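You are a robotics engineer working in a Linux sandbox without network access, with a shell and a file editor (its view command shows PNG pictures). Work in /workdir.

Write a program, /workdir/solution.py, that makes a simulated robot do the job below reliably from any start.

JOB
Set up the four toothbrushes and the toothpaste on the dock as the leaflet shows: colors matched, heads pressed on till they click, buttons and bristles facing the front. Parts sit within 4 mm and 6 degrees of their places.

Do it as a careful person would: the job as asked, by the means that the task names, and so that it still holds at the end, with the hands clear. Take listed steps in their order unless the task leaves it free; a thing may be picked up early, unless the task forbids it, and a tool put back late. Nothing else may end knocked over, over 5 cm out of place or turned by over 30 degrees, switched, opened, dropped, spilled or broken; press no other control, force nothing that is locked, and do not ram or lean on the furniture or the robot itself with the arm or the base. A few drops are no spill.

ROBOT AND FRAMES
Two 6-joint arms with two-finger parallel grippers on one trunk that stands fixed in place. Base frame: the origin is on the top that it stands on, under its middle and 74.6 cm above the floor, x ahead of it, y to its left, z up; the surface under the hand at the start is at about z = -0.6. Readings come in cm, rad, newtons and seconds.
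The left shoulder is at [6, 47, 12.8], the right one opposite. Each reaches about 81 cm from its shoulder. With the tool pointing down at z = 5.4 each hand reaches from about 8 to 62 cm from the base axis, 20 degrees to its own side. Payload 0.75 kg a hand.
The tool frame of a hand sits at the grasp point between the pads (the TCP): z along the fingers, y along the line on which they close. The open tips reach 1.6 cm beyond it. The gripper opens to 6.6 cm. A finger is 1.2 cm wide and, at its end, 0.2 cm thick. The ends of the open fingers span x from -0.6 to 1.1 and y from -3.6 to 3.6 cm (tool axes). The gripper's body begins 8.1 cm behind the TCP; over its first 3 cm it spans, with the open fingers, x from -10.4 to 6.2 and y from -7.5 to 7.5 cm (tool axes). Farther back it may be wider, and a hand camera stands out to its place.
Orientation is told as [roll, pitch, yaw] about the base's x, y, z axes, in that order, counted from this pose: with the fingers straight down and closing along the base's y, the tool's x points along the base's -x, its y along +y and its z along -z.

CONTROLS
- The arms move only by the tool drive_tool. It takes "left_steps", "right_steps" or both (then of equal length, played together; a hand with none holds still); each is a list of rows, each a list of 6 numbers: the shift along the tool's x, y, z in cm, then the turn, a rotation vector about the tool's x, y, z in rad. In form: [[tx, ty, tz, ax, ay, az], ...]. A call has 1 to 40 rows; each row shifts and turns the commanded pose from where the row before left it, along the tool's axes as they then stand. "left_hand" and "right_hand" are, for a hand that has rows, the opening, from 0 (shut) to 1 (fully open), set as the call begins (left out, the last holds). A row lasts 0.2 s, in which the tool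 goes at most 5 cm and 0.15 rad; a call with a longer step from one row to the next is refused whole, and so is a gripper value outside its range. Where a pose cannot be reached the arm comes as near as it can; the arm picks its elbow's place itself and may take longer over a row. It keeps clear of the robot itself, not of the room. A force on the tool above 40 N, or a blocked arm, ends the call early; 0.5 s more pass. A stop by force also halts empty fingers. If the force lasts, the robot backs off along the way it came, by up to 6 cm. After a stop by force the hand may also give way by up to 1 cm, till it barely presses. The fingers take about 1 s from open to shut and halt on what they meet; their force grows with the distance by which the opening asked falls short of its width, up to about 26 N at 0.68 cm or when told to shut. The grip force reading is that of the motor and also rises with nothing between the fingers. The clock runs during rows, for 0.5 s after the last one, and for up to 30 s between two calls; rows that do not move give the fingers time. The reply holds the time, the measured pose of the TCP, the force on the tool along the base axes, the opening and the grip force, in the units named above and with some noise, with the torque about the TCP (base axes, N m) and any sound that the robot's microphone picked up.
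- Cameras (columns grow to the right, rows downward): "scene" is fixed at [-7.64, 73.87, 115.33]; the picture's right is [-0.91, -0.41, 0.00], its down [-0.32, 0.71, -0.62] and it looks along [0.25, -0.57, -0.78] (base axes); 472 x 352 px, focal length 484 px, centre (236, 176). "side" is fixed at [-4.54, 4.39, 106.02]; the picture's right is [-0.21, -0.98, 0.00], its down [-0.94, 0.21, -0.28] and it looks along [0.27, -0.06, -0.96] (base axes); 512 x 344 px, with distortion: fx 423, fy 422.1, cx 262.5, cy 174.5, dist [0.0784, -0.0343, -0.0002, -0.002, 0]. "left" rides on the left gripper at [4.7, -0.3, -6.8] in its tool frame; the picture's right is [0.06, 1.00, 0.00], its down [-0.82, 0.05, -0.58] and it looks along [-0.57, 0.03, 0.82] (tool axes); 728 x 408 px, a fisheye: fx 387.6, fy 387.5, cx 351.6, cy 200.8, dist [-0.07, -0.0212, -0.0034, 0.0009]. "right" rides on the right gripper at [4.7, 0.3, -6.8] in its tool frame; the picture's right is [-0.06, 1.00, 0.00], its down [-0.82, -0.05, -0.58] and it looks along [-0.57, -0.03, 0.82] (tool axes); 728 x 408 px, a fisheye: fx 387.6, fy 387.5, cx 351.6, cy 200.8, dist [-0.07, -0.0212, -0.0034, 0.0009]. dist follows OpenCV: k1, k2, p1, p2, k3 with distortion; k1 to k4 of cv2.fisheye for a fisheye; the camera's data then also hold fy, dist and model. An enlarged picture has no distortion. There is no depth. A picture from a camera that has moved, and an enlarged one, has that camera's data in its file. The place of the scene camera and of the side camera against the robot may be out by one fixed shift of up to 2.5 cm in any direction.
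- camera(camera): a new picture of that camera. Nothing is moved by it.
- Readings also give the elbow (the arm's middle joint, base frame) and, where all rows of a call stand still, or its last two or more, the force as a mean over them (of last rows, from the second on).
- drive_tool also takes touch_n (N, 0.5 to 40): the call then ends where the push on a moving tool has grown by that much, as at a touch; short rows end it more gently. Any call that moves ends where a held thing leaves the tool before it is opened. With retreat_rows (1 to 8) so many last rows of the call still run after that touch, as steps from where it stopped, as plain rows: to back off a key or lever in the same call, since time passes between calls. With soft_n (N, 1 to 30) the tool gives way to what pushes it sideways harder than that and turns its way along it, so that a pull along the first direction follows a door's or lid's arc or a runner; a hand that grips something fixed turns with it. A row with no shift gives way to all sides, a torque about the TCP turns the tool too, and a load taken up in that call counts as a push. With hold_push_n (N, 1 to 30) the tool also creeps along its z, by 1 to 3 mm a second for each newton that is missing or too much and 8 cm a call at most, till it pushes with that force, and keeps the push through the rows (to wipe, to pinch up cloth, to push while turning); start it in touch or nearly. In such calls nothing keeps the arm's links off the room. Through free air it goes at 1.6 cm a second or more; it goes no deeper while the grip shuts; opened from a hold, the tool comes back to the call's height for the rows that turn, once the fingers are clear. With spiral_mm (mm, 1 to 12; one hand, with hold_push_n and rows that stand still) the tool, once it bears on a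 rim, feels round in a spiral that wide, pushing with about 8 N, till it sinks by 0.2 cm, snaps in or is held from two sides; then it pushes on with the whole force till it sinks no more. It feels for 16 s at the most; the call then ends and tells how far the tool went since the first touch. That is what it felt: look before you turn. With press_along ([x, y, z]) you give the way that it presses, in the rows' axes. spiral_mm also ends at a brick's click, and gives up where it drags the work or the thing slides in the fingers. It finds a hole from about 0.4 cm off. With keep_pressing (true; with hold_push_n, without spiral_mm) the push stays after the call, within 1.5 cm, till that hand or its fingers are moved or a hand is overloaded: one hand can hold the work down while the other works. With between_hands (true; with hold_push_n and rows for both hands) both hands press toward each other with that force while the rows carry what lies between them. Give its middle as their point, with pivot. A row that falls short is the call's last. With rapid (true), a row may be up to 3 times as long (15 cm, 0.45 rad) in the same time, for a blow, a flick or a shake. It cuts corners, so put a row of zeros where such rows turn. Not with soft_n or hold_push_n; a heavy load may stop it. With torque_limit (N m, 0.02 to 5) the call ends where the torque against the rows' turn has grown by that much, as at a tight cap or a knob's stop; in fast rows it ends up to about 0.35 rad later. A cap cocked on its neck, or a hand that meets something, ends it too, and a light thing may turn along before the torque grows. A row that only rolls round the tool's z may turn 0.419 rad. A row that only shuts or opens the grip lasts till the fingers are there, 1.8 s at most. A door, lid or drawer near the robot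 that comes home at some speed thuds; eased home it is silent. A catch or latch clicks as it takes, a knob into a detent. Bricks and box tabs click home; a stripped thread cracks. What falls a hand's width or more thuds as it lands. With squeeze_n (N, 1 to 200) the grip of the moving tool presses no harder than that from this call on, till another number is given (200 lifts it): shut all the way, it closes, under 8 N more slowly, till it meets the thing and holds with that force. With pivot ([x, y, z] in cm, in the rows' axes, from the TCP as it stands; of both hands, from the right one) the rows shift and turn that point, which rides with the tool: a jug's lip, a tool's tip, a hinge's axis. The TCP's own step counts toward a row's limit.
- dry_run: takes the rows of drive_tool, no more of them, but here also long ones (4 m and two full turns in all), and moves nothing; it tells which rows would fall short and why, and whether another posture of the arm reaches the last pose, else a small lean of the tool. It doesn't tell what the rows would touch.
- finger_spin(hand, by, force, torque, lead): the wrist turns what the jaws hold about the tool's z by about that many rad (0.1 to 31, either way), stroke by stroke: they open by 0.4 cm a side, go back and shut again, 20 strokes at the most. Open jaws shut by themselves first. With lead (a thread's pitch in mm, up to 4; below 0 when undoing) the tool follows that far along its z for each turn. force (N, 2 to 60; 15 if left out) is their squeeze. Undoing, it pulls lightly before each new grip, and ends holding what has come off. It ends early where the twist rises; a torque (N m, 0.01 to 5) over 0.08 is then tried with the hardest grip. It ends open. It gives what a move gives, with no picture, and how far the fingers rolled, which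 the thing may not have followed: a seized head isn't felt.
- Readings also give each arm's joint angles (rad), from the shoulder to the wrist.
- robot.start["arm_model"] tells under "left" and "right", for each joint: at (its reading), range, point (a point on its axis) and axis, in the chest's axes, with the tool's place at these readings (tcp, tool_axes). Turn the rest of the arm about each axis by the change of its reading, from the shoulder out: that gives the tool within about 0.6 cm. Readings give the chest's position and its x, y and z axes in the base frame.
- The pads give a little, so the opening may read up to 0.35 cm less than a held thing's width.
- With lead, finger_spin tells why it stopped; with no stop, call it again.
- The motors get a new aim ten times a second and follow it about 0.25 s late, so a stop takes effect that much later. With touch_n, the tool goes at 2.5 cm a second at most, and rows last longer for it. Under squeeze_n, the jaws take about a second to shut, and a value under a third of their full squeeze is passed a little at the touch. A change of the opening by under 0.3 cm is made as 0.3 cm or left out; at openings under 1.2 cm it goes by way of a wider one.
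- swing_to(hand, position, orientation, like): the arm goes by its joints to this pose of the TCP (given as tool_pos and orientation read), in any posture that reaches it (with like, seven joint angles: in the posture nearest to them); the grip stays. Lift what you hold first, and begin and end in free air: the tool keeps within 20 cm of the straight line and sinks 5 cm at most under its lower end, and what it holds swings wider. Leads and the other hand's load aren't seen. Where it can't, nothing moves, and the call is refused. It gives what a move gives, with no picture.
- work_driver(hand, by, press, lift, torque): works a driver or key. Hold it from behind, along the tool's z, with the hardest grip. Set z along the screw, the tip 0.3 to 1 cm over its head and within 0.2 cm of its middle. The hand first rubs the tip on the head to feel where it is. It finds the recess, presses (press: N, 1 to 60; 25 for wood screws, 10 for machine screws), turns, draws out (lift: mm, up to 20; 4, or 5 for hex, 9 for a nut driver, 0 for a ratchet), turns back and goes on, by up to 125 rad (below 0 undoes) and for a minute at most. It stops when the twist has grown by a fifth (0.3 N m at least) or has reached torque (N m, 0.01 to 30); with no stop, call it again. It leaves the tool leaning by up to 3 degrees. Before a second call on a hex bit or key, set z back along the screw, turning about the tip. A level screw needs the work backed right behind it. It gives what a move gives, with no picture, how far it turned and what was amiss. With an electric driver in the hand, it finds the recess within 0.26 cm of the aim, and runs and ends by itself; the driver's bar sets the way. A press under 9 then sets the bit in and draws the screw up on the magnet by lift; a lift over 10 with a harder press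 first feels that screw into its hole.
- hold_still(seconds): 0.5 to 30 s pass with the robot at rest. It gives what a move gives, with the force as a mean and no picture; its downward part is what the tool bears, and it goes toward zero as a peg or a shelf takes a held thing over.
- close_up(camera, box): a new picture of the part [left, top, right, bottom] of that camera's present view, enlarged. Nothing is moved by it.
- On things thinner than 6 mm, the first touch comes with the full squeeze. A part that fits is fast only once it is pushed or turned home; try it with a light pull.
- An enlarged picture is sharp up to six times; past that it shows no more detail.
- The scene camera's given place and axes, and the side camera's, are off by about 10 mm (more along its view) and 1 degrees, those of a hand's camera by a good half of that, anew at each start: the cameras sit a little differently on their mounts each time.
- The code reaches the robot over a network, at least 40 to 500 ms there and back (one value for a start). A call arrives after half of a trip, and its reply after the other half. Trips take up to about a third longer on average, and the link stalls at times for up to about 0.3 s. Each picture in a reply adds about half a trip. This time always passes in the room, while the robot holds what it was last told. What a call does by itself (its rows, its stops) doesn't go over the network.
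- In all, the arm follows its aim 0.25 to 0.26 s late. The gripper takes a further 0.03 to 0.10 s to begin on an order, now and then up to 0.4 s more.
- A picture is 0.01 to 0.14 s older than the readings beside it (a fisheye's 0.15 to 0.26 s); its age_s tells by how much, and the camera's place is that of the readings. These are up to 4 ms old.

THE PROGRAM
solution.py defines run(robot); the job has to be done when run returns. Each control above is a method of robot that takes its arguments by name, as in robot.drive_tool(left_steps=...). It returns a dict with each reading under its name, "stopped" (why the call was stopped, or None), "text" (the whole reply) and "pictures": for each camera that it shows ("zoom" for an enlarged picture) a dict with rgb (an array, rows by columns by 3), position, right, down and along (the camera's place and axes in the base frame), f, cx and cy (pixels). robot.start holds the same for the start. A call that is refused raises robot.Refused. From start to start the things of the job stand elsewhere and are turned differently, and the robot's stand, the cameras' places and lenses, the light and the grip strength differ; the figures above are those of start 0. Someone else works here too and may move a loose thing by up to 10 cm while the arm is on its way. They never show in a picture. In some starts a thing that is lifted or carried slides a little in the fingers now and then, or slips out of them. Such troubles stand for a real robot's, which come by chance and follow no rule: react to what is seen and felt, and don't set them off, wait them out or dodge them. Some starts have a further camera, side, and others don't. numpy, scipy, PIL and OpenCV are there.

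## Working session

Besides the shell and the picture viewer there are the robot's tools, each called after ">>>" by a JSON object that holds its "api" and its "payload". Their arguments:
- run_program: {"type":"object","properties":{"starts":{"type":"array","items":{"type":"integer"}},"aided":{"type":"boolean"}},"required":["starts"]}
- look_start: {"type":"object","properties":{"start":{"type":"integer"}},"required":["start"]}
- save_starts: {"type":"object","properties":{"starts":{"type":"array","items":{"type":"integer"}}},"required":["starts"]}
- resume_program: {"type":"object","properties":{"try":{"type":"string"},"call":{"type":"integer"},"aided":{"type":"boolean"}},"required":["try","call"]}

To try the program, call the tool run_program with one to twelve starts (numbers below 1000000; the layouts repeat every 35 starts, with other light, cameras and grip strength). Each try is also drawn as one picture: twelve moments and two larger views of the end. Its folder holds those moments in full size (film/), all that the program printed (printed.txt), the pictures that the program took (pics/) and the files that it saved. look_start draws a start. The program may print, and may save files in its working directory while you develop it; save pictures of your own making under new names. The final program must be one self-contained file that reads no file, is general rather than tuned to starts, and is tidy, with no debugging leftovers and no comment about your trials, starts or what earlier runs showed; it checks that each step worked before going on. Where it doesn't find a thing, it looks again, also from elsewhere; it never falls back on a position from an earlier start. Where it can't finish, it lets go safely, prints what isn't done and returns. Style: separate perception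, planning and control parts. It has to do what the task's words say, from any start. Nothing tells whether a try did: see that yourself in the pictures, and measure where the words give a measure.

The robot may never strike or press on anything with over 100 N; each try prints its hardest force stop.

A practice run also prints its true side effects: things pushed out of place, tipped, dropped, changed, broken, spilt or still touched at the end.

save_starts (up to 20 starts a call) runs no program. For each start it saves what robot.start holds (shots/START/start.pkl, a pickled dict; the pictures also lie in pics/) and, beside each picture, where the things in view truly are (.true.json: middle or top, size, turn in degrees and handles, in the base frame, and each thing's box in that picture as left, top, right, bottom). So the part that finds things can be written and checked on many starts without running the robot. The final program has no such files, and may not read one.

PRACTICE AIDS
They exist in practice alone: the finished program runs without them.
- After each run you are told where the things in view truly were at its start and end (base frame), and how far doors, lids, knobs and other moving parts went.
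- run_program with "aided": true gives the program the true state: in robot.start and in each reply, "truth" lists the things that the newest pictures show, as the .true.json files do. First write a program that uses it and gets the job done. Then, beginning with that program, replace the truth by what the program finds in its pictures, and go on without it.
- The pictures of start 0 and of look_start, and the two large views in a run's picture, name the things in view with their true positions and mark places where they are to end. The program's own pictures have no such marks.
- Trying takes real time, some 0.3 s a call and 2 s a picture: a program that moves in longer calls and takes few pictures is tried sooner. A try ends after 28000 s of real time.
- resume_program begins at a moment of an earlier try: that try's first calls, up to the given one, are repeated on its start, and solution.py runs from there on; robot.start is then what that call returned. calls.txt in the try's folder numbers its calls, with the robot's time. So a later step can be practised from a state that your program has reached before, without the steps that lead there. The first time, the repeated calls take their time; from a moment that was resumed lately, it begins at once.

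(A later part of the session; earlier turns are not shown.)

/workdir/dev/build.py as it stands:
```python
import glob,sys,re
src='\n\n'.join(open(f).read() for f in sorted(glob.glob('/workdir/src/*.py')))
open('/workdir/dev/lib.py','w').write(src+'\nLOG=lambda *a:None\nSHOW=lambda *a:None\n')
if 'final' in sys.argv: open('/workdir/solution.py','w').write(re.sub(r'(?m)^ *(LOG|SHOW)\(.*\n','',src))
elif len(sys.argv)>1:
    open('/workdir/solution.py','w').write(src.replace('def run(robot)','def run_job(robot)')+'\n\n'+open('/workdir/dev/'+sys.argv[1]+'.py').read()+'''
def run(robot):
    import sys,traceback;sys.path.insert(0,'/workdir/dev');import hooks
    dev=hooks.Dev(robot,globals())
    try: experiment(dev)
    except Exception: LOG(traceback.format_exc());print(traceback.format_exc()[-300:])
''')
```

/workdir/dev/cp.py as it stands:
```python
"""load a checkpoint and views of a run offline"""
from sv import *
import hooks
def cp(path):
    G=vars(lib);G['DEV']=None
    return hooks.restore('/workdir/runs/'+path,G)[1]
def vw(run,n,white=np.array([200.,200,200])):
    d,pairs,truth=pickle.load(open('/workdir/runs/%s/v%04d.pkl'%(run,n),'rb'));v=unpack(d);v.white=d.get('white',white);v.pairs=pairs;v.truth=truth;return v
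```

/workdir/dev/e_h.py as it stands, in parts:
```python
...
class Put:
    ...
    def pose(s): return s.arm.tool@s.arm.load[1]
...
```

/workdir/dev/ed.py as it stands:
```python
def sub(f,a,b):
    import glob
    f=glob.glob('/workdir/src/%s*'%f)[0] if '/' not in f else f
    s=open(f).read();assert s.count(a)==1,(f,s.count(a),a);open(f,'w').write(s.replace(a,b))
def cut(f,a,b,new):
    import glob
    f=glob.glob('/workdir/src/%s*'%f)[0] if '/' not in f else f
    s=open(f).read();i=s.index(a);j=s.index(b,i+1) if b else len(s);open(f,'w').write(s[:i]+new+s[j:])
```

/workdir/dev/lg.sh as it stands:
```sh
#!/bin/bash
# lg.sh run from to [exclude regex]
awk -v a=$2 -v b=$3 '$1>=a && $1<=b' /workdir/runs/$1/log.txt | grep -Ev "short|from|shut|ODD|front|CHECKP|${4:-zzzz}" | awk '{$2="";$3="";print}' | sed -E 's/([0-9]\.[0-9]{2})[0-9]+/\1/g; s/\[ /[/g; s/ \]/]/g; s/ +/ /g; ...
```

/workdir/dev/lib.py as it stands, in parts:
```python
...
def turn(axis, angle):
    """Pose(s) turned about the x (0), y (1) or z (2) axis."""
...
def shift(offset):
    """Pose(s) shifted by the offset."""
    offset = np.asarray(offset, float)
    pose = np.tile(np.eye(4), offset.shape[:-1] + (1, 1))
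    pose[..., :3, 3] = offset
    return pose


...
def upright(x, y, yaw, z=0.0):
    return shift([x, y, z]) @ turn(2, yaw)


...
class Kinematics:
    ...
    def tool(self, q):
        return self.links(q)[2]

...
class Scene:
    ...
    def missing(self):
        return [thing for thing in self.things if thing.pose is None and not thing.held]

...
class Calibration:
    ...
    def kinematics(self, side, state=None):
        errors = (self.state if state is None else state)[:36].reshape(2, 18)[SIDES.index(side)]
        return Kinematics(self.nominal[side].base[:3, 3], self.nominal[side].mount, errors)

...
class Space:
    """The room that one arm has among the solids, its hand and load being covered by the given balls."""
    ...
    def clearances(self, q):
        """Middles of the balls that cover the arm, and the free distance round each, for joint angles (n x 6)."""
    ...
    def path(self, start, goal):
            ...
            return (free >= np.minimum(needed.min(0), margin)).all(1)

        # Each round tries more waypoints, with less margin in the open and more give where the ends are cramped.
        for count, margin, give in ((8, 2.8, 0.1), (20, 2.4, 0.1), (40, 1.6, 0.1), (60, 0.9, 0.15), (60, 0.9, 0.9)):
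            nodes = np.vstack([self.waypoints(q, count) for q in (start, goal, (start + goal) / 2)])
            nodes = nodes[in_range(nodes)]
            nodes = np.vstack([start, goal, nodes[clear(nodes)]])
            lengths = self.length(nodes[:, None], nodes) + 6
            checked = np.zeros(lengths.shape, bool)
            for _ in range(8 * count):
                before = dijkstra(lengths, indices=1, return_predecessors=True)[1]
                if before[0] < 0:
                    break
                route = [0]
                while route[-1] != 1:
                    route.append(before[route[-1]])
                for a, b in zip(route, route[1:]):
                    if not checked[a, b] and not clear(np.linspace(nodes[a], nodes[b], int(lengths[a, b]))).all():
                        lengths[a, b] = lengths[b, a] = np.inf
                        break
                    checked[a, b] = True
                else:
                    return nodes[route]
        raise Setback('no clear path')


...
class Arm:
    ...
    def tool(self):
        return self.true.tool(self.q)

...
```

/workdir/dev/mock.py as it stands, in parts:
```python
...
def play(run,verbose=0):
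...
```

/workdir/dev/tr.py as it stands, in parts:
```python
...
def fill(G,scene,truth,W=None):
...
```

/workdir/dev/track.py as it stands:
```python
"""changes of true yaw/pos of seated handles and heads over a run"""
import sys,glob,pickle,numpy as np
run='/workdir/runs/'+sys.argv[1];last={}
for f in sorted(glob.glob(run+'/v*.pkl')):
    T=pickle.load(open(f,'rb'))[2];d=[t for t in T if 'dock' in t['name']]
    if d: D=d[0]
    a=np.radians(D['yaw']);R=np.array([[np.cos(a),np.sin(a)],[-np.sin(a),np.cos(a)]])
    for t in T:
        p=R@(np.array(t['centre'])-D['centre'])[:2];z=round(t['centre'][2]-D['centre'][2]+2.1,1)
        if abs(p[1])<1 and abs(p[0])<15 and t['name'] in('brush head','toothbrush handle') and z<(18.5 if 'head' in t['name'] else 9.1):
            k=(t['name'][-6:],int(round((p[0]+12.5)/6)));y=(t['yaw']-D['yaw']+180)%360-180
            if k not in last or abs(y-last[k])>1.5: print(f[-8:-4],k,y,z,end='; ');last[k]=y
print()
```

```bash
cd /workdir && cat > dev/mock_all.py <<'E'
"""mock over all saved layouts, scene from truth (leaflet guessed, heads on pegs)"""
import mock,tr,json,glob,sys
from cp import *
real=mock.cp
def make(no,run):
    def load(path):
        c=real(path);s=c.scene;seen={}
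        for f in glob.glob('/workdir/shots/%s/**/*.true.json'%no,recursive=True):
            T=json.load(open(f));T=T if isinstance(T,list) else T.get('things',T)
            for t in T: seen[(t['name'],tuple(t['centre']))]=t
        for t in s.things: t.pose=None
        tr.fill(vars(lib),s,[t for t in seen.values() if t['name']!='brush head'])
        s.leaflet.pose=upright(75,0,-np.pi/2)
        if s.tray.pose is None: raise Stuck
        if s.tray.pose[0,1]<0: s.tray.pose=s.tray.pose@turn(2,np.pi)
        for h,x in zip(s.steps[2],(-8.25,-2.75,2.75,8.25)): h.pose=s.tray.pose@shift([x,-5.5,.8])
        if s.missing(): raise Stuck
        return c
    mock.cp=load;print(no,end=' ',flush=True)
    try: mock.play(run)
    except Stuck: print('incomplete')
for i,no in enumerate(sys.argv[1:]): make(no,'037_start%d'%[0,1,2,4,6,7][i%6])
E
cd dev; (python3 mock_all.py 8 9 10 11 13 14 16 17 18 19 20 21 > /tmp/a.txt 2>&1 &) ; python3 mock_all.py 22 23 24 26 27 29 30 32 33 34 60 1005 2>&1 | cut -c1-220 | uniq -c; sleep 15; uniq -c /tmp/a.txt | cut -c1-220
```

```text
      1 22 037_start0 sim 780 cpu 20 {'PICK': 17, 'TWIST': 4, 'SETBACK': 0} {'handle': 0.7, 'ring': 0.7, 'head': 0.7, 'cover': 5.0, 'toothpaste': 0.3} []
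      1 23 037_start1 sim 900 cpu 20 {'PICK': 17, 'TWIST': 5, 'SETBACK': 0} {'handle': 3.0, 'ring': 0.5, 'head': 0.5, 'cover': 1.5, 'toothpaste': 0.3} []
      1 24 Trying anew: no clear path
      2 Trying anew: no clear path
      1 037_start2 sim 884 cpu 104 {'PICK': 20, 'TWIST': 4, 'SETBACK': 3} {'handle': 0.5, 'ring': 4.3, 'head': 1.0, 'cover': 3.5, 'toothpaste': 0.7} []
      1 26 037_start4 sim 874 cpu 25 {'PICK': 18, 'TWIST': 4, 'SETBACK': 0} {'handle': 0.6, 'ring': 0.8, 'head': 1.7, 'cover': 3.5, 'toothpaste': 0.3} []
      1 27 037_start6 sim 844 cpu 20 {'PICK': 17, 'TWIST': 4, 'SETBACK': 0} {'handle': 1.8, 'ring': 0.5, 'head': 0.3, 'cover': 0.6, 'toothpaste': 0.3} []
      1 29 037_start7 sim 893 cpu 21 {'PICK': 19, 'TWIST': 4, 'SETBACK': 0} {'handle': 0.7, 'ring': 0.6, 'head': 0.6, 'cover': 12.4, 'toothpaste': 0.3} []
      1 30 037_start0 sim 836 cpu 20 {'PICK': 18, 'TWIST': 4, 'SETBACK': 0} {'handle': 0.7, 'ring': 0.7, 'head': 1.2, 'cover': 3.5, 'toothpaste': 0.3} []
      1 32 037_start1 sim 865 cpu 21 {'PICK': 19, 'TWIST': 4, 'SETBACK': 0} {'handle': 0.7, 'ring': 4.0, 'head': 0.7, 'cover': 3.6, 'toothpaste': 0.3} []
      1 33 037_start2 sim 825 cpu 28 {'PICK': 18, 'TWIST': 4, 'SETBACK': 0} {'handle': 0.5, 'ring': 1.1, 'head': 1.9, 'cover': 3.5, 'toothpaste': 0.8} []
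      1 34 037_start4 sim 871 cpu 22 {'PICK': 17, 'TWIST': 5, 'SETBACK': 0} {'handle': 0.9, 'ring': 0.7, 'head': 3.3, 'cover': 1.7, 'toothpaste': 0.3} []
      1 60 037_start6 sim 940 cpu 20 {'PICK': 17, 'TWIST': 7, 'SETBACK': 0} {'handle': 0.7, 'ring': 1.0, 'head': 3.5, 'cover': 1.4, 'toothpaste': 0.7} []
      1 1005 037_start7 sim 830 cpu 19 {'PICK': 17, 'TWIST': 5, 'SETBACK': 0} {'handle': 0.7, 'ring': 1.2, 'head': 3.0, 'cover': 1.5, 'toothpaste': 0.8} []
      1 8 037_start0 sim 840 cpu 25 {'PICK': 17, 'TWIST': 4, 'SETBACK': 0} {'handle': 0.9, 'ring': 1.2, 'head': 2.1, 'cover': 2.4, 'toothpaste': 0.6} []
      1 9 037_start1 sim 868 cpu 24 {'PICK': 19, 'TWIST': 4, 'SETBACK': 0} {'handle': 0.5, 'ring': 1.3, 'head': 1.2, 'cover': 3.7, 'toothpaste': 0.3} []
      1 10 037_start2 sim 825 cpu 29 {'PICK': 18, 'TWIST': 4, 'SETBACK': 0} {'handle': 0.3, 'ring': 3.7, 'head': 2.1, 'cover': 3.5, 'toothpaste': 0.3} []
      1 11 037_start4 sim 805 cpu 21 {'PICK': 17, 'TWIST': 4, 'SETBACK': 0} {'handle': 0.6, 'ring': 0.8, 'head': 0.6, 'cover': 2.5, 'toothpaste': 0.3} []
      1 13 037_start6 sim 851 cpu 23 {'PICK': 19, 'TWIST': 4, 'SETBACK': 0} {'handle': 0.5, 'ring': 0.5, 'head': 1.1, 'cover': 3.7, 'toothpaste': 3.9} []
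      1 14 037_start7 sim 861 cpu 35 {'PICK': 19, 'TWIST': 4, 'SETBACK': 0} {'handle': 0.4, 'ring': 1.8, 'head': 0.5, 'cover': 3.5, 'toothpaste': 3.5} []
      1 16 037_start0 sim 800 cpu 18 {'PICK': 17, 'TWIST': 5, 'SETBACK': 0} {'handle': 0.8, 'ring': 0.7, 'head': 2.8, 'cover': 1.4, 'toothpaste': 0.3} []
      1 17 Trying anew: no clear path
      3 Trying anew: no clear path
      1 037_start1 sim 861 cpu 121 {'PICK': 19, 'TWIST': 4, 'SETBACK': 4} {'handle': 0.6, 'ring': 0.7, 'head': 1.3, 'cover': 13.2, 'toothpaste': 0.8} []
      1 18 037_start2 sim 853 cpu 19 {'PICK': 17, 'TWIST': 4, 'SETBACK': 0} {'handle': 0.7, 'ring': 1.5, 'head': 1.3, 'cover': 2.2, 'toothpaste': 0.7} []
      1 19 037_start4 sim 852 cpu 24 {'PICK': 18, 'TWIST': 4, 'SETBACK': 0} {'handle': 0.8, 'ring': 0.9, 'head': 1.5, 'cover': 2.6, 'toothpaste': 3.5} []
      1 20 
```

```bash
cd /workdir/dev; sleep 20; tail -5 /tmp/a.txt | cut -c1-220; cat > /tmp/t3.py <<'E'
import sys; sys.path.insert(0,'/workdir/dev')
from cp import *
old=lib.Space.path
def path(s,a,b):
    try: return old(s,a,b)
    except Setback:
        import traceback
        f=s.clearances(np.array([a,b]))[1];print([x.name for x in traceback.extract_stack(limit=5)],a.round(2),b.round(2),s.kinematics.tool(np.array([a,b]))[:,:3,3].round(0).tolist(),f.min(1).round(2),f.argmin(1),len(s.balls));raise
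lib.Space.path=path
no,run=sys.argv[1:];sys.argv=sys.argv[:1]
import mock_all
mock_all.make(no,run)
E
(python3 /tmp/t3.py 17 037_start1 > /tmp/b.txt 2>&1 &); python3 /tmp/t3.py 24 037_start2; sleep 30; cat /tmp/b.txt
```

```text
037_start1 sim 861 cpu 121 {'PICK': 19, 'TWIST': 4, 'SETBACK': 4} {'handle': 0.6, 'ring': 0.7, 'head': 1.3, 'cover': 13.2, 'toothpaste': 0.8} []
18 037_start2 sim 853 cpu 19 {'PICK': 17, 'TWIST': 4, 'SETBACK': 0} {'handle': 0.7, 'ring': 1.5, 'head': 1.3, 'cover': 2.2, 'toothpaste': 0.7} []
19 037_start4 sim 852 cpu 24 {'PICK': 18, 'TWIST': 4, 'SETBACK': 0} {'handle': 0.8, 'ring': 0.9, 'head': 1.5, 'cover': 2.6, 'toothpaste': 3.5} []
20 037_start6 sim 806 cpu 35 {'PICK': 17, 'TWIST': 4, 'SETBACK': 0} {'handle': 0.4, 'ring': 2.1, 'head': 1.6, 'cover': 1.5, 'toothpaste': 0.4} []
21 
24 ['put', 'seat', 'sight', 'travel', 'path'] [ 0.05  0.4   1.71 -0.9   1.29  2.08] [-1.4   0.6   1.25  0.81  1.29 -1.72] [[48.0, 34.0, 10.0], [29.0, -1.0, 12.0]] [2.05 2.85] [51 50] 65
Trying anew: no clear path
['put', 'seat', 'sight', 'travel', 'path'] [ 0.05  0.4   1.71 -0.9   1.29  2.08] [-1.4   0.62  1.26  0.83  1.28 -1.75] [[48.0, 34.0, 10.0], [29.0, -1.0, 11.0]] [2.05 2.85] [51 50] 65
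Trying anew: no clear path
037_start2 sim 842 cpu 77 {'PICK': 19, 'TWIST': 4, 'SETBACK': 2} {'handle': 0.7, 'ring': 4.3, 'head': 0.9, 'cover': 3.5, 'toothpaste': 0.8} []
17 
```

```bash
cd /workdir; sleep 30; cat /tmp/b.txt; cat > /tmp/e.py <<'E'
from ed import sub,cut
sub('50',"""            checked = np.zeros(lengths.shape, bool)
            for _ in range(8 * count):
                before = dijkstra(lengths, indices=1, return_predecessors=True)[1]""","""            checked, tolls = np.zeros(lengths.shape, bool), np.zeros(len(nodes))
            for _ in range(40 + 4 * count):
                before = dijkstra(lengths + tolls, indices=1, return_predecessors=True)[1]""")
sub('50',"""                        lengths[a, b] = lengths[b, a] = np.inf
""","""                        lengths[a, b] = lengths[b, a] = np.inf
                        tolls[[a, b]] += count / 3
""")
E
PYTHONPATH=dev python3 /tmp/e.py; python3 dev/build.py; cd dev; (python3 /tmp/t3.py 17 037_start1 > /tmp/b.txt 2>&1 &); python3 /tmp/t3.py 24 037_start2; sleep 40; cat /tmp/b.txt
```

```text
17 ['put', 'seat', 'sight', 'travel', 'path'] [-0.22  0.49  1.56 -0.96  1.45  2.03] [-1.47  0.6   1.25  0.73  1.41 -1.78] [[44.0, 21.0, 10.0], [24.0, -3.0, 12.0]] [2.05 2.21] [51 72] 65
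Trying anew: no clear path
['put', 'seat', 'sight', 'travel', 'path'] [-0.22  0.49  1.56 -0.96  1.45  2.03] [-1.45  0.61  1.26  0.73  1.38 -1.79] [[44.0, 21.0, 10.0], [24.0, -3.0, 11.0]] [2.05 2.82] [51 72] 65
Trying anew: no clear path
['put', 'seat', 'sight', 'travel', 'path'] [-0.22  0.49  1.56 -0.96  1.45  2.03] [-1.44  0.65  1.24  0.78  1.37 -1.81] [[44.0, 21.0, 10.0], [25.0, -4.0, 10.0]] [2.05 1.88] [51 51] 65
Trying anew: no clear path
['do_step', 'advance', 'put', 'travel', 'path'] [-0.22  0.49  1.56 -0.96  1.45  2.03] [-0.91  0.16  2.16 -1.14  1.12  2.14] [[44.0, 21.0, 10.0], [13.0, 10.0, 9.0]] [2.05 0.55] [51 51] 65
Trying anew: no clear path
037_start1 sim 858 cpu 124 {'PICK': 19, 'TWIST': 4, 'SETBACK': 4} {'handle': 0.8, 'ring': 0.7, 'head': 0.8, 'cover': 13.2, 'toothpaste': 0.8} []
24 037_start2 sim 850 cpu 20 {'PICK': 19, 'TWIST': 4, 'SETBACK': 0} {'handle': 0.7, 'ring': 4.3, 'head': 0.9, 'cover': 3.5, 'toothpaste': 0.8} []
17 037_start1 sim 814 cpu 22 {'PICK': 18, 'TWIST': 4, 'SETBACK': 0} {'handle': 0.8, 'ring': 0.7, 'head': 0.8, 'cover': 13.2, 'toothpaste': 0.8} []
```

>>> {"api": "run_program", "payload": {"starts": [17,39,42,36,29,13,30,9], "aided": true}}

```text
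start 17: the program ran to its end; ended at 866 s after 354 calls; force stops 0; side effects: none; picture: runs/039_start17/film.png
truly, at the start (base frame, cm): charging dock middle [33.0, 3.3, 1.6], turned -97.0 degrees; toothbrush handle middle [22.6, 29.0, 7.0], turned -103.0 degrees; marker ring middle [27.0, -31.6, 1.3], turned -100.0 degrees; head cover middle [7.4, -11.0, 3.7], turned -54.0 degrees; toothbrush handle middle [14.9, 26.2, 7.0], turned -79.0 degrees; marker ring middle [29.0, -20.8, 1.3], turned -100.0 degrees; head cover middle [14.4, -37.8, 3.7], turned -110.0 degrees; toothbrush handle middle [43.3, 40.1, 7.0], turned -123.0 degrees; marker ring middle [26.1, -37.0, 1.3], turned -100.0 degrees; head cover middle [42.4, -26.6, 3.7], turned 83.0 degrees; toothbrush handle middle [43.1, 29.7, 7.0], turned -136.0 degrees; marker ring middle [28.0, -26.2, 1.3], turned -100.0 degrees; head cover middle [44.9, -10.4, 3.7], turned -135.0 degrees; toothpaste dispenser middle [43.8, 20.9, 6.6], turned -115.0 degrees; brush head middle [23.9, -16.5, 0.7], turned 86.0 degrees; brush head middle [20.6, -36.1, 4.1], turned -100.0 degrees
truly, at the end (base frame, cm): charging dock middle [33.0, 3.3, 1.6], turned -97.0 degrees; toothbrush handle middle [22.6, 29.0, 7.0], turned -103.0 degrees; marker ring middle [27.0, -31.6, 1.3], turned -100.0 degrees; head cover middle [7.4, -11.0, 3.7], turned -54.0 degrees; toothbrush handle middle [14.9, 26.2, 7.0], turned -79.0 degrees; marker ring middle [29.0, -20.8, 1.3], turned -100.0 degrees; head cover middle [14.5, -37.8, 3.7], turned -110.0 degrees; toothbrush handle middle [43.3, 40.1, 7.0], turned -123.0 degrees; marker ring middle [26.1, -37.0, 1.3], turned -100.0 degrees; head cover middle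 [42.4, -26.6, 3.7], turned 83.0 degrees; toothbrush handle middle [43.1, 29.7, 7.0], turned -136.0 degrees; marker ring middle [28.0, -26.2, 1.3], turned -100.0 degrees; head cover middle [44.9, -10.4, 3.7], turned -135.0 degrees; toothpaste dispenser middle [43.8, 20.9, 6.6], turned -115.0 degrees; brush head middle [23.9, -16.5, 0.7], turned 86.0 degrees; brush head middle [20.6, -36.1, 4.1], turned -100.0 degrees
v)
         ~~~~~~~~~~^^^^^
  File "solution.py", line 2255, in experiment
    c=setup(robot)
  File "<string>", line 8, in setup
  File "solution.py", line 1743, in search
    raise Stuck('not found: ' + ', '.join(thing.name for thing in scene.uncertain()))
<run_path>.Stuck: not found: clear cover

start 39: the program ran to its end; ended at 2005 s after 1032 calls; force stops 0; side effects: none; picture: runs/039_start39/film.png
truly, at the start (base frame, cm): charging dock middle [29.3, 1.3, 1.9], turned 67.0 degrees; toothbrush handle middle [19.4, 30.6, 7.3], turned -104.0 degrees; marker ring middle [28.6, -30.9, 1.6], turned -96.0 degrees; head cover middle [16.3, -38.2, 4.0], turned -94.0 degrees; toothbrush handle middle [15.1, 18.4, 7.3], turned -80.0 degrees; marker ring middle [29.9, -19.9, 1.6], turned -96.0 degrees; head cover middle [47.7, -41.5, 4.0], turned 71.0 degrees; toothbrush handle middle [25.3, 27.9, 7.3], turned -126.0 degrees; marker ring middle [28.0, -36.3, 1.6], turned -96.0 degrees; head cover middle [3.8, -16.2, 4.0], turned -83.0 degrees; toothbrush handle middle [31.2, 30.5, 7.3], turned -60.0 degrees; marker ring middle [29.2, -25.4, 1.6], turned -96.0 degrees; head cover middle [35.6, -50.6, 4.0], turned 105.0 degrees; toothpaste dispenser middle [51.4, 25.0, 6.9], turned -87.0 degrees; brush head middle [23.8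, -24.8, 4.4], turned -96.0 degrees; brush head middle [30.5, -44.9, 0.6], turned 134.0 degrees
truly, at the end (base frame, cm): charging dock middle [29.3, 1.3, 1.9], turned 67.0 degrees; toothbrush handle middle [24.4, -10.2, 8.7], turned 60.0 degrees; marker ring middle [24.4, -10.1, 13.8], turned -97.0 degrees; head cover middle [26.7, -4.6, 18.3], turned 90.0 degrees; toothbrush handle middle [26.8, -4.6, 8.7], turned 64.0 degrees; marker ring middle [26.8, -4.6, 13.8], turned -103.0 degrees; head cover middle [29.2, 0.9, 18.3], turned 56.0 degrees; toothbrush handle middle [29.2, 0.9, 8.7], turned 66.0 degrees; marker ring middle [29.2, 0.9, 13.8], turned -139.0 degrees; head cover middle [31.5, 6.4, 18.3], turned -45.0 degrees; toothbrush handle middle [31.5, 6.4, 8.7], turned 67.0 degrees; marker ring middle [31.5, 6.4, 13.8], turned -170.0 degrees; head cover middle [24.3, -10.1, 18.3], turned 72.0 degrees; toothpaste dispenser middle [34.2, 12.5, 8.3], turned 128.0 degrees; brush head middle [24.4, -10.2, 18.0], turned 62.0 degrees; brush head middle [26.8, -4.6, 18.0], turned 63.0 degrees
Trying anew: the pink handle does not go on
END

start 42: the program ran to its end; ended at 2356 s after 1349 calls; force stops 0; side effects: none; picture: runs/039_start42/film.png
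truly, at the start (base frame, cm): charging dock middle [39.3, 0.7, 1.2], turned -108.0 degrees; toothbrush handle middle [33.6, 21.1, 6.6], turned -120.0 degrees; marker ring middle [38.8, -33.9, 0.8], turned -91.0 degrees; head cover middle [17.6, -8.1, 3.3], turned -17.0 degrees; toothbrush handle middle [21.0, 23.6, 6.6], turned -100.0 degrees; marker ring middle [39.0, -22.9, 0.8], turned -91.0 degrees; head cover middle [59.3, -25.4, 3.3], turned 167.0 degrees; toothbrush handle middle [28.8, 33.8, 6.6], turned -110.0 degrees; marker ring middle [38.7, -39.4, 0.8], turned -91.0 degrees; head cover middle [32.2, -38.1, 4.1], turned 138.0 degrees; toothbrush handle middle [24.8, 14.9, 6.6], turned -77.0 degrees; marker ring middle [38.9, -28.4, 0.8], turned -91.0 degrees; head cover middle [24.9, -14.0, 3.3], turned 145.0 degrees; toothpaste dispenser middle [26.0, -1.2, 6.2], turned -88.0 degrees; brush head middle [34.0, -30.0, 0.6], turned -154.0 degrees; brush head middle [20.0, -43.3, -0.2], turned 140.0 degrees
truly, at the end (base frame, cm): charging dock middle [39.3, 0.7, 1.2], turned -108.0 degrees; toothbrush handle middle [43.1, 12.6, 8.0], turned -108.0 degrees; marker ring middle [43.1, 12.6, 13.0], turned -153.0 degrees; head cover middle [43.2, 12.6, 17.6], turned 13.0 degrees; toothbrush handle middle [41.3, 6.8, 8.0], turned -107.0 degrees; marker ring middle [41.3, 6.8, 13.0], turned -178.0 degrees; head cover middle [39.4, 1.1, 17.6], turned 147.0 degrees; toothbrush handle middle [39.4, 1.2, 8.0], turned -108.0 degrees; marker ring middle [39.4, 1.2, 13.0], turned -140.0 degrees; head cover middle [37.7, -4.6, 17.6], turned -60.0 degrees; toothbrush handle middle [37.7, -4.6, 8.0], turned -107.0 degrees; marker ring middle [37.6, -4.6, 13.0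], turned -177.0 degrees; head cover middle [41.4, 6.8, 17.6], turned 127.0 degrees; toothpaste dispenser middle [35.5, -10.9, 7.6], turned 3.0 degrees; brush head middle [43.1, 12.6, 17.2], turned -107.0 degrees; brush head middle [41.3, 6.8, 17.2], turned -108.0 degrees
Trying anew: the right arm was stopped: stopped in row 5 (right hand): the held thing left the tool; the commanded pose is now the measured one
Trying anew: the blue ring does not go on
Trying anew: the blue head does not go on
Trying anew: the clear cover did not go home
Trying anew: the clear cover did not go home
Trying anew: the clear cover did not go home
END

start 36: the program ran to its end; ended at 1440 s after 933 calls; force stops 0; side effects: none; picture: runs/039_start36/film.png
truly, at the start (base frame, cm): charging dock middle [33.5, 3.6, 1.7], turned -82.0 degrees; toothbrush handle middle [22.3, 33.5, 7.1], turned -112.0 degrees; marker ring middle [37.2, -30.5, 1.4], turned -82.0 degrees; head cover middle [20.0, -7.3, 3.8], turned 3.0 degrees; toothbrush handle middle [29.7, 23.2, 7.1], turned -77.0 degrees; marker ring middle [35.7, -19.6, 1.4], turned -82.0 degrees; head cover middle [54.6, -38.6, 3.8], turned -155.0 degrees; toothbrush handle middle [32.8, 38.6, 7.1], turned -78.0 degrees; marker ring middle [37.9, -35.9, 1.4], turned -82.0 degrees; head cover middle [53.3, -20.7, 3.8], turned 103.0 degrees; toothbrush handle middle [39.8, 31.4, 7.1], turned -98.0 degrees; marker ring middle [36.4, -25.0, 1.4], turned -82.0 degrees; head cover middle [46.9, -44.4, 3.8], turned 5.0 degrees; toothpaste dispenser middle [38.0, 39.3, 6.7], turned 86.0 degrees; brush head middle [29.5, -17.5, 0.8], turned -32.0 degrees; brush head middle [32.5, -36.7, 4.2], turned -82.0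 degrees
truly, at the end (base frame, cm): charging dock middle [33.5, 3.6, 1.7], turned -82.0 degrees; toothbrush handle middle [31.7, 16.0, 8.5], turned -82.0 degrees; marker ring middle [31.7, 15.9, 13.6], turned 54.0 degrees; head cover middle [31.8, 16.0, 18.1], turned 79.0 degrees; toothbrush handle middle [32.6, 10.1, 8.5], turned -82.0 degrees; marker ring middle [32.6, 10.1, 13.6], turned -125.0 degrees; head cover middle [34.2, -1.8, 18.1], turned -47.0 degrees; toothbrush handle middle [33.4, 4.0, 8.5], turned -81.0 degrees; marker ring middle [33.3, 4.1, 13.6], turned 117.0 degrees; head cover middle [33.4, 4.1, 18.1], turned -128.0 degrees; toothbrush handle middle [34.2, -1.9, 8.5], turned -82.0 degrees; marker ring middle [34.2, -1.9, 13.6], turned -104.0 degrees; head cover middle [32.6, 10.1, 18.1], turned 121.0 degrees; toothpaste dispenser middle [35.2, -8.5, 8.1], turned -167.0 degrees; brush head middle [31.7, 16.0, 17.8], turned -83.0 degrees; brush head middle [32.6, 10.1, 17.7], turned -82.0 degrees
Trying anew: the clear cover did not go home
Trying anew: the clear cover did not go home
Trying anew: the clear cover did not go home
END

start 29: the program ran to its end; ended at 2523 s after 1210 calls; force stops 0; side effects: none; picture: runs/039_start29/film.png
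truly, at the start (base frame, cm): charging dock middle [21.4, 4.5, 2.0], turned -19.0 degrees; toothbrush handle middle [19.2, 32.7, 7.4], turned -69.0 degrees; marker ring middle [37.8, -31.5, 1.7], turned -77.0 degrees; head cover middle [39.6, -46.3, 4.1], turned -159.0 degrees; toothbrush handle middle [22.0, 21.2, 7.4], turned -74.0 degrees; marker ring middle [35.3, -20.8, 1.7], turned -77.0 degrees; head cover middle [20.4, -12.9, 4.1], turned 12.0 degrees; toothbrush handle middle [36.3, 37.0, 7.4], turned -47.0 degrees; marker ring middle [39.0, -36.8, 1.7], turned -77.0 degrees; head cover middle [16.8, -39.5, 4.1], turned 79.0 degrees; toothbrush handle middle [31.7, 33.1, 7.4], turned -72.0 degrees; marker ring middle [36.6, -26.1, 1.7], turned -77.0 degrees; head cover middle [26.7, -11.3, 4.1], turned -3.0 degrees; toothpaste dispenser middle [40.0, 28.8, 7.0], turned -156.0 degrees; brush head middle [27.8, -23.3, 1.2], turned -179.0 degrees; brush head middle [33.7, -38.1, 4.5], turned -77.0 degrees
truly, at the end (base frame, cm): charging dock middle [21.4, 4.5, 2.0], turned -19.0 degrees; toothbrush handle middle [9.6, 8.7, 8.8], turned -22.0 degrees; marker ring middle [9.6, 8.6, 13.9], turned 113.0 degrees; head cover middle [20.9, 4.7, 18.4], turned 37.0 degrees; toothbrush handle middle [15.3, 6.7, 8.8], turned -21.0 degrees; marker ring middle [15.3, 6.6, 13.9], turned -96.0 degrees; head cover middle [9.7, 8.7, 18.4], turned -36.0 degrees; toothbrush handle middle [21.0, 4.7, 8.8], turned -22.0 degrees; marker ring middle [21.0, 4.7, 13.9], turned 133.0 degrees; head cover middle [15.4, 6.7, 18.4], turned 2.0 degrees; toothbrush handle middle [26.7, 2.7, 8.8], turned -18.0 degrees; marker ring middle [26.7, 2.7, 13.9], turned -89.0 degrees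; head cover middle [26.7, 2.7, 18.4], turned -36.0 degrees; toothpaste dispenser middle [33.0, 0.5, 8.4], turned 25.0 degrees; brush head middle [9.7, 8.7, 18.0], turned -21.0 degrees; brush head middle [15.3, 6.7, 18.1], turned -19.0 degrees
Trying anew: the blue ring does not go on
Trying anew: the pink ring does not go on
Trying anew: something is in the way of the fingers
Trying anew: the clear cover has slid in the fingers
END

start 13: the program ran to its end; ended at 2640 s after 1227 calls; force stops 0; side effects: none; picture: runs/039_start13/film.png
truly, at the start (base frame, cm): charging dock middle [20.8, 4.1, 2.0], turned -42.0 degrees; toothbrush handle middle [13.0, 27.7, 7.4], turned -115.0 degrees; marker ring middle [43.9, -28.7, 1.7], turned -84.0 degrees; head cover middle [3.8, -27.9, 4.1], turned 123.0 degrees; toothbrush handle middle [18.8, 26.6, 7.4], turned -65.0 degrees; marker ring middle [42.7, -17.8, 1.7], turned -84.0 degrees; head cover middle [10.9, -19.7, 4.1], turned -162.0 degrees; toothbrush handle middle [32.4, 39.7, 7.4], turned -50.0 degrees; marker ring middle [44.4, -34.2, 1.7], turned -84.0 degrees; head cover middle [21.5, -41.3, 4.1], turned 32.0 degrees; toothbrush handle middle [26.0, 24.2, 7.4], turned -92.0 degrees; marker ring middle [43.3, -23.2, 1.7], turned -84.0 degrees; head cover middle [6.2, -15.9, 4.1], turned 119.0 degrees; toothpaste dispenser middle [4.1, 34.0, 7.0], turned -89.0 degrees; brush head middle [37.8, -23.8, 4.5], turned -84.0 degrees; brush head middle [38.7, -38.2, 0.7], turned -114.0 degrees
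truly, at the end (base frame, cm): charging dock middle [20.8, 4.1, 2.0], turned -42.0 degrees; toothbrush handle middle [11.5, 12.4, 8.8], turned -45.0 degrees; marker ring middle [11.5, 12.3, 13.9], turned -118.0 degrees; head cover middle [11.5, 12.4, 18.4], turned 80.0 degrees; toothbrush handle middle [16.0, 8.4, 8.8], turned -44.0 degrees; marker ring middle [16.1, 8.4, 13.9], turned 72.0 degrees; head cover middle [16.1, 8.3, 18.4], turned -169.0 degrees; toothbrush handle middle [20.5, 4.4, 8.8], turned -44.0 degrees; marker ring middle [20.5, 4.5, 13.9], turned -69.0 degrees; head cover middle [25.0, 0.4, 18.4], turned -33.0 degrees; toothbrush handle middle [24.9, 0.4, 8.8], turned -42.0 degrees; marker ring middle [24.9, 0.4, 13.9], turned -107.0 degrees; head cover middle [20.4, 4.5, 18.4], turned 9.0 degrees; toothpaste dispenser middle [29.9, -4.1, 8.4], turned 18.0 degrees; brush head middle [11.5, 12.4, 18.0], turned -42.0 degrees; brush head middle [16.0, 8.4, 18.1], turned -42.0 degrees
Trying anew: the orange ring does not go on
Trying anew: the right arm was stopped: stopped in row 4 (right hand): the held thing left the tool; the commanded pose is now the measured one
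Trying anew: the green head does not go on
END

start 30: the program ran to its end; ended at 1188 s after 785 calls; force stops 9, the hardest at 54 N; side effects: none; picture: runs/039_start30/film.png
truly, at the start (base frame, cm): charging dock middle [34.2, 2.6, 1.9], turned -96.0 degrees; toothbrush handle middle [24.3, 29.8, 7.3], turned -90.0 degrees; marker ring middle [25.8, -31.0, 1.5], turned -93.0 degrees; head cover middle [40.6, -11.8, 4.0], turned -1.0 degrees; toothbrush handle middle [29.2, 24.3, 7.3], turned -100.0 degrees; marker ring middle [26.3, -20.0, 1.5], turned -93.0 degrees; head cover middle [19.3, 0.5, 4.0], turned 48.0 degrees; toothbrush handle middle [53.2, 31.8, 7.3], turned -73.0 degrees; marker ring middle [25.5, -36.5, 1.5], turned -93.0 degrees; head cover middle [41.9, -24.0, 4.0], turned 21.0 degrees; toothbrush handle middle [35.7, 28.2, 7.3], turned -132.0 degrees; marker ring middle [26.1, -25.5, 1.5], turned -93.0 degrees; head cover middle [42.6, -35.2, 4.0], turned -35.0 degrees; toothpaste dispenser middle [21.7, 16.4, 6.9], turned 41.0 degrees; brush head middle [21.8, -25.8, 1.4], turned 108.0 degrees; brush head middle [18.7, -42.4, 1.0], turned -61.0 degrees
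truly, at the end (base frame, cm): charging dock middle [34.2, 2.6, 1.9], turned -96.0 degrees; toothbrush handle middle [35.5, 15.1, 8.7], turned -97.0 degrees; marker ring middle [35.5, 15.1, 13.7], turned 7.0 degrees; head cover middle [40.6, -11.8, 4.0], turned -1.0 degrees; toothbrush handle middle [34.9, 9.1, 8.7], turned -97.0 degrees; marker ring middle [34.9, 9.1, 13.7], turned -180.0 degrees; head cover middle [19.3, 0.5, 4.0], turned 48.0 degrees; toothbrush handle middle [34.2, 3.2, 8.7], turned -95.0 degrees; marker ring middle [34.2, 3.2, 13.7], turned -139.0 degrees; head cover middle [41.9, -24.0, 4.0], turned 21.0 degrees; toothbrush handle middle [33.7, -2.8, 8.7], turned -95.0 degrees; marker ring middle [33.7, -2.8, 13.7], turned 148.0 degrees; head cover middle [42.6, -35.2, 4.0], turned -35.0 degrees; toothpaste dispenser middle [21.7, 16.4, 6.9], turned 41.0 degrees; brush head middle [35.5, 15.1, 17.9], turned -94.0 degrees; brush head middle [34.9, 9.1, 17.9], turned -97.0 degrees
Trying anew: the orange handle does not go on
Trying anew: the blue ring does not go on
Trying anew: the right arm was stopped: stopped in row 14 (right hand): the force on the tool passed its limit at 41 N (the readings are from after the stop); the commanded pose is now the measured one
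Trying anew: the right arm was stopped: stopped in row 14 (right hand): the force on the tool passed its limit at 40 N (the readings are from after the stop); the commanded pose is now the measured one
Trying anew: the right arm was stopped: stopped in row 14 (right hand): the force on the tool passed its limit at 45 N (the readings are from after the stop); the commanded pose is now the measured one
Trying anew: the right arm was stopped: stopped in row 1 (right hand): the force on the tool passed its limit at 53 N (the readings are from after the stop); the commanded pose is now the measured one
Trying anew: the right arm was stopped: stopped in row 13 (right hand): the force on the tool passed its limit at 54 N (the readings are from after the stop); the commanded pose is now the measured one
Trying anew: the right arm was stopped: stopped in row 13 (right hand): the force on the tool passed its limit at 54 N (the readings are from after the stop); the commanded pose is now the measured one
Trying anew: the right arm was stopped: stopped in row 14 (right hand): the force on the tool passed its limit at 50 N (the readings are from after the stop); the commanded pose is now the measured one
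Trying anew: the right arm was stopped: stopped in row 8 (right hand): the force on the tool passed its limit at 45 N (the readings are from after the stop); the commanded pose is now the measured one
Trying anew: the right arm was stopped: stopped in row 14 (right hand): the force on the tool passed its limit at 40 N (the readings are from after the stop); the commanded pose is now the measured one
^^^^^^^^^^^^^^^^^^^^^^^^^^^^^^^^^
  File "/workdir/dev/hooks.py", line 13, in call
    if s.t>s.limit[0] or s.setbacks>s.limit[1]: s.limit=(9e9,9e9);raise SystemError('dev limit')
                                                                  ^^^^^^^^^^^^^^^^^^^^^^^^^^^^^^
SystemError: dev limit

start 9: the program ran to its end; ended at 2444 s after 1188 calls; force stops 0; side effects: none; picture: runs/039_start9/film.png
truly, at the start (base frame, cm): charging dock middle [30.1, 7.1, 1.4], turned -88.0 degrees; toothbrush handle middle [18.4, 32.9, 6.8], turned -115.0 degrees; marker ring middle [26.7, -27.7, 1.0], turned -91.0 degrees; head cover middle [2.1, -31.6, 3.5], turned -40.0 degrees; toothbrush handle middle [18.0, 28.0, 6.8], turned -92.0 degrees; marker ring middle [26.8, -16.7, 1.0], turned -91.0 degrees; head cover middle [43.3, -18.7, 3.5], turned -144.0 degrees; toothbrush handle middle [25.1, 44.6, 6.8], turned -76.0 degrees; marker ring middle [26.6, -33.2, 1.0], turned -91.0 degrees; head cover middle [10.7, -34.0, 3.5], turned -124.0 degrees; toothbrush handle middle [20.4, 22.3, 6.8], turned -112.0 degrees; marker ring middle [26.7, -22.2, 1.0], turned -91.0 degrees; head cover middle [48.3, -36.2, 3.5], turned 149.0 degrees; toothpaste dispenser middle [40.1, 5.9, 6.4], turned -62.0 degrees; brush head middle [19.1, -20.4, 0.5], turned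 -125.0 degrees; brush head middle [21.1, -33.1, 3.9], turned -91.0 degrees
truly, at the end (base frame, cm): charging dock middle [30.1, 7.1, 1.4], turned -88.0 degrees; toothbrush handle middle [29.8, 19.6, 8.2], turned -88.0 degrees; marker ring middle [29.9, 19.6, 13.2], turned -90.0 degrees; head cover middle [30.2, 1.6, 17.8], turned 173.0 degrees; toothbrush handle middle [29.9, 13.6, 8.2], turned -91.0 degrees; marker ring middle [29.9, 13.6, 13.2], turned -129.0 degrees; head cover middle [30.0, 13.6, 17.8], turned -75.0 degrees; toothbrush handle middle [30.1, 7.6, 8.2], turned -87.0 degrees; marker ring middle [30.1, 7.6, 13.2], turned -159.0 degrees; head cover middle [30.1, 7.6, 17.8], turned 30.0 degrees; toothbrush handle middle [30.2, 1.6, 8.2], turned -88.0 degrees; marker ring middle [30.2, 1.6, 13.2], turned 162.0 degrees; head cover middle [29.9, 19.5, 17.8], turned 85.0 degrees; toothpaste dispenser middle [30.5, -5.1, 7.8], turned -51.0 degrees; brush head middle [29.8, 19.6, 17.4], turned -89.0 degrees; brush head middle [29.9, 13.6, 17.4], turned -90.0 degrees
Trying anew: the orange handle did not go home
Trying anew: the pink ring does not go on
Trying anew: the blue head does not go on
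END
```

```bash
cd /workdir; awk 'NR%12==0' /tmp/mem.txt; python3 dev/track.py 039_start39; grep -E "INSPECT|DONE" runs/039_start39/log.txt | cut -c1-120; dev/lg.sh 039_start39 985 1012 | head -30
```

```text
07:59:40 Mem: 3984 1755 1639 13 868 2228 1.08
08:11:41 Mem: 3984 1544 1869 13 857 2440 0.72
08:23:41 Mem: 3984 1286 2315 13 673 2698 0.50
08:35:41 Mem: 3984 1150 2415 13 711 2833 0.47
08:47:42 Mem: 3984 408 2977 13 890 3576 0.63
08:59:42 Mem: 3984 349 3665 13 187 3635 0.00
0147 ('handle', 0) -1.0 8.9; 0231 ('handle', 1) 0.0 9.0; 0262 ('handle', 2) -2.0 8.9; 0303 ('handle', 3) 1.0 8.9; 0384 ('handle', 1) -3.0 8.9; 0640 ('h head', 1) -4.0 18.2; 0708 ('h head', 0) 1.0 18.2; 0723 ('handle', 0) -7.0 8.9; 0723 ('h head', 0) -5.0 18.2; 
 150  306.7    35 DONE blue handle [ 0.005 -0.035  0.108  0.001  0.001 -0.015] None
 237  479.9    41 DONE pink handle [ 0.051 -0.09   0.114 -0.003  0.001  0.005] None
 267  536.9    43 DONE green handle [-0.017  0.049  0.062 -0.    -0.001  0.011] None
 308  626.7    47 DONE orange handle [-0.009  0.039  0.137  0.003 -0.004  0.033] None
 334  676.0    51 DONE orange ring [-0.081  0.047  0.032 -0.006  0.002 -2.443] None
 360  722.8    55 DONE green ring [ 0.015 -0.023  0.026 -0.003  0.002 -1.92 ] None
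 384  760.7    58 DONE pink ring [ 0.02  -0.033  0.014 -0.009  0.002 -1.222] None
 412  806.4    62 DONE blue ring [-0.019 -0.024  0.063  0.008  0.005 -1.047] None
 507 1011.3    69 DONE orange head [-0.014  0.028  0.008 -0.006 -0.018  0.018] None
 583 1159.0    75 DONE green head [ 0.    -0.006  0.106 -0.012  0.003 -0.017] None
 644 1270.8    80 DONE pink head [-0.02   0.074  0.001 -0.017  0.     0.014] None
 712 1388.1    85 DONE blue head [-0.038  0.03   0.039  0.005  0.01   0.792] None
 725 1409.1    86 DONE blue handle [ 0.002  0.06   0.194  0.006 -0.001 -0.013] None
 727 1412.5    87 DONE pink handle [-0.011 -0.014  0.152 -0.005 -0.002 -0.018] None
 811 1575.9    98 DONE clear cover [-0.07  -0.139 -0.057 -0.    -0.003 -0.   ] None
 846 1644.3   101 DONE clear cover [-0.027  0.026  0.015  0.006  0.006  0.   ] None
 892 1732.8   105 DONE clear cover [ 0.036  0.087 -0.094 -0.008  0.005 -0.   ] None
 930 1800.1   110 DONE clear cover [ 0.055  0.068 -0.076 -0.001 -0.    -0.   ] None
 957 1852.0   112 DONE teal toothpaste [ 0.159  0.048  0.234 -0.004 -0.007  2.621] None
 960 1862.9   112 INSPECT blue handle True [ 0.076 -0.096  0.131 -0.003 -0.001  0.005]
 962 1865.8   113 INSPECT pink handle True [ 0.093 -0.051  0.199  0.002 -0.002 -0.009]
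 964 1868.7   113 INSPECT green handle True [ 0.191  0.086  0.157  0.002 -0.003 -0.008]
 966 1871.8   113 INSPECT orange handle False [ 0.086 -0.011  0.284 -0.004 -0.     0.014]
 968 1875.6   114 INSPECT clear cover True [ 0.048  0.123 -0.128 -0.024 -0.006  0.   ]
 970 1878.6   114 INSPECT clear cover True [ 0.029  0.093 -0.084  0.002  0.002 -0.   ]
 972 1881.4   114 INSPECT clear cover True [-0.025  0.066 -0.101 -0.015  0.002  0.   ]
 976 1894.1   115 INSPECT clear cover True [-0.069 -0.102 -0.051  0.019 -0.009 -0.   ]
 979 1898.2   115 INSPECT teal toothpaste False [ 0.038  0.03   0.303 -0.004 -0.004  2.621]
1011 1962.4   125 DONE orange handle [ 0.081  0.043  0.171 -0.002  0.006  0.006] None
1011 1962.4   125 DONE teal toothpaste [ 0.023 -0.005  0.106  0.001 -0.001  2.621] None
1013 1965.7   125 INSPECT blue handle True [ 0.075 -0.137  0.113 -0.002  0.002  0.003]
1015 1968.6   125 INSPECT pink handle True [ 0.096 -0.117  0.14  -0.004  0.003 -0.051]
1017 1971.5   126 INSPECT green handle True [ 0.171  0.012  0.091 -0.002  0.003 -0.009]
1019 1974.5   126 INSPECT orange handle True [0.099 0.104 0.117 0.002 0.001 0.023]
1021 1977.7   126 INSPECT clear cover True [ 0.025  0.076 -0.077 -0.006  0.001 -0.   ]
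1023 1980.3   127 INSPECT clear cover True [ 0.037  0.084 -0.086 -0.006  0.004 -0.   ]
1025 1983.9   127 INSPECT clear cover True [-0.003  0.029 -0.064 -0.004 -0.001  0.   ]
1027 1986.9   127 INSPECT clear cover True [ 0.053  0.21  -0.132 -0.031  0.002 -0.   ]
1031 1999.9   128 INSPECT teal toothpaste True [ 0.07   0.01   0.09   0.002 -0.005  2.621]
985 refit orange handle .90 .54 [.04 -.03 .05] tilt .1 | T [-.1 .17 -.21] tilt 0 dyaw -.2
986 at [-.03 .08 .08 .00 .00 -.00]
989 hold .88 .57 2.79 [.03 -.03 -.06 -.00 .00 .00] | T [-.07 .03 -.22] tilt 1 dyaw -.2
989 PUT orange handle True -.0 hold 6.03 24.52 [-1.31 .32 2.13 1.82 .80 -2.41]
991 hold .75 .75 2.77 [-. -.00 -.00 . -.00 -.00] | T [.02 .1 -.17] tilt 7 dyaw -.5
991 seat .67 .36 [-.04 .02 .13] tilt .1 eye [-15.08 11.50 8.32]
993 hold .85 .60 2.77 [.00 .00 -.00 -. .00 .00] | T [-.03 .05 -.15] tilt 0 dyaw -.4
995 hold .86 .64 2.77 [.00 -.00 -.00 . .00 -.00] | T [-.02 .12 -.13] tilt 0 dyaw -.1
995 seat .0 .0 [. . .] tilt .1 eye [-8.49 3.66 8.78]
995 over [-.07 -.05 .02] [. -. -.]
997 hold .85 .65 2.77 [.00 -.00 -.00 . .00 -.] | T [. .11 -.21] tilt 0 dyaw .3
997 seat .0 .0 [. . .] tilt .1 eye [-8.45 3.59 8.79]
997 over [-.12 -.06 .03] [. -. -.]
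999 hold .88 .64 2.77 [.00 .00 -.00 . -. .] | T [.02 .11 -.17] tilt 0 dyaw .2
999 seat .0 .0 [. . .] tilt .1 eye [-8.47 3.47 8.76]
999 over [-.10 .04 .07] [. -. -.]
1001 hold .86 .66 2.77 [-.00 .00 .00 . -.00 -.] | T [-.02 .06 -.21] tilt 0 dyaw .2
1001 seat .0 .0 [. . .] tilt .1 eye [-8.64 3.52 8.89]
1001 over [.05 -. -.05] [. -. -.]
1003 hold .87 .60 2.77 [-.00 -.00 .00 -. -.00 .] | T [. .12 -.18] tilt 0 dyaw .2
1003 down 2.36 [-.02 .04 2.41] tilt .4 [1.9, -2.0, 4.8]
1005 hold .84 .55 2.77 [-.00 .00 .00 -. -.00 .00] | T [-. .1 -.2] tilt 1 dyaw .3
1005 down .05 [-.00 .04 .13] tilt .5 [.9, -2.5, 4.6]
1008 refit orange handle .91 .56 [.10 -.02 .13] tilt .2 | T [-.03 .11 -.21] tilt 0 dyaw .6
1011 refit orange handle .92 .34 [-.10 .11 .03] tilt .4 | T [.04 -.05 -.24] tilt 0 dyaw .6
1011 fine .31 | T [.04 -.05 -.24] tilt 0 dyaw .3
1011 DONE orange handle [.08 .04 .17 -.00 .00 .00] None
1011 DONE teal toothpaste [.02 -.00 .10 .00 -.00 2.62] None
```

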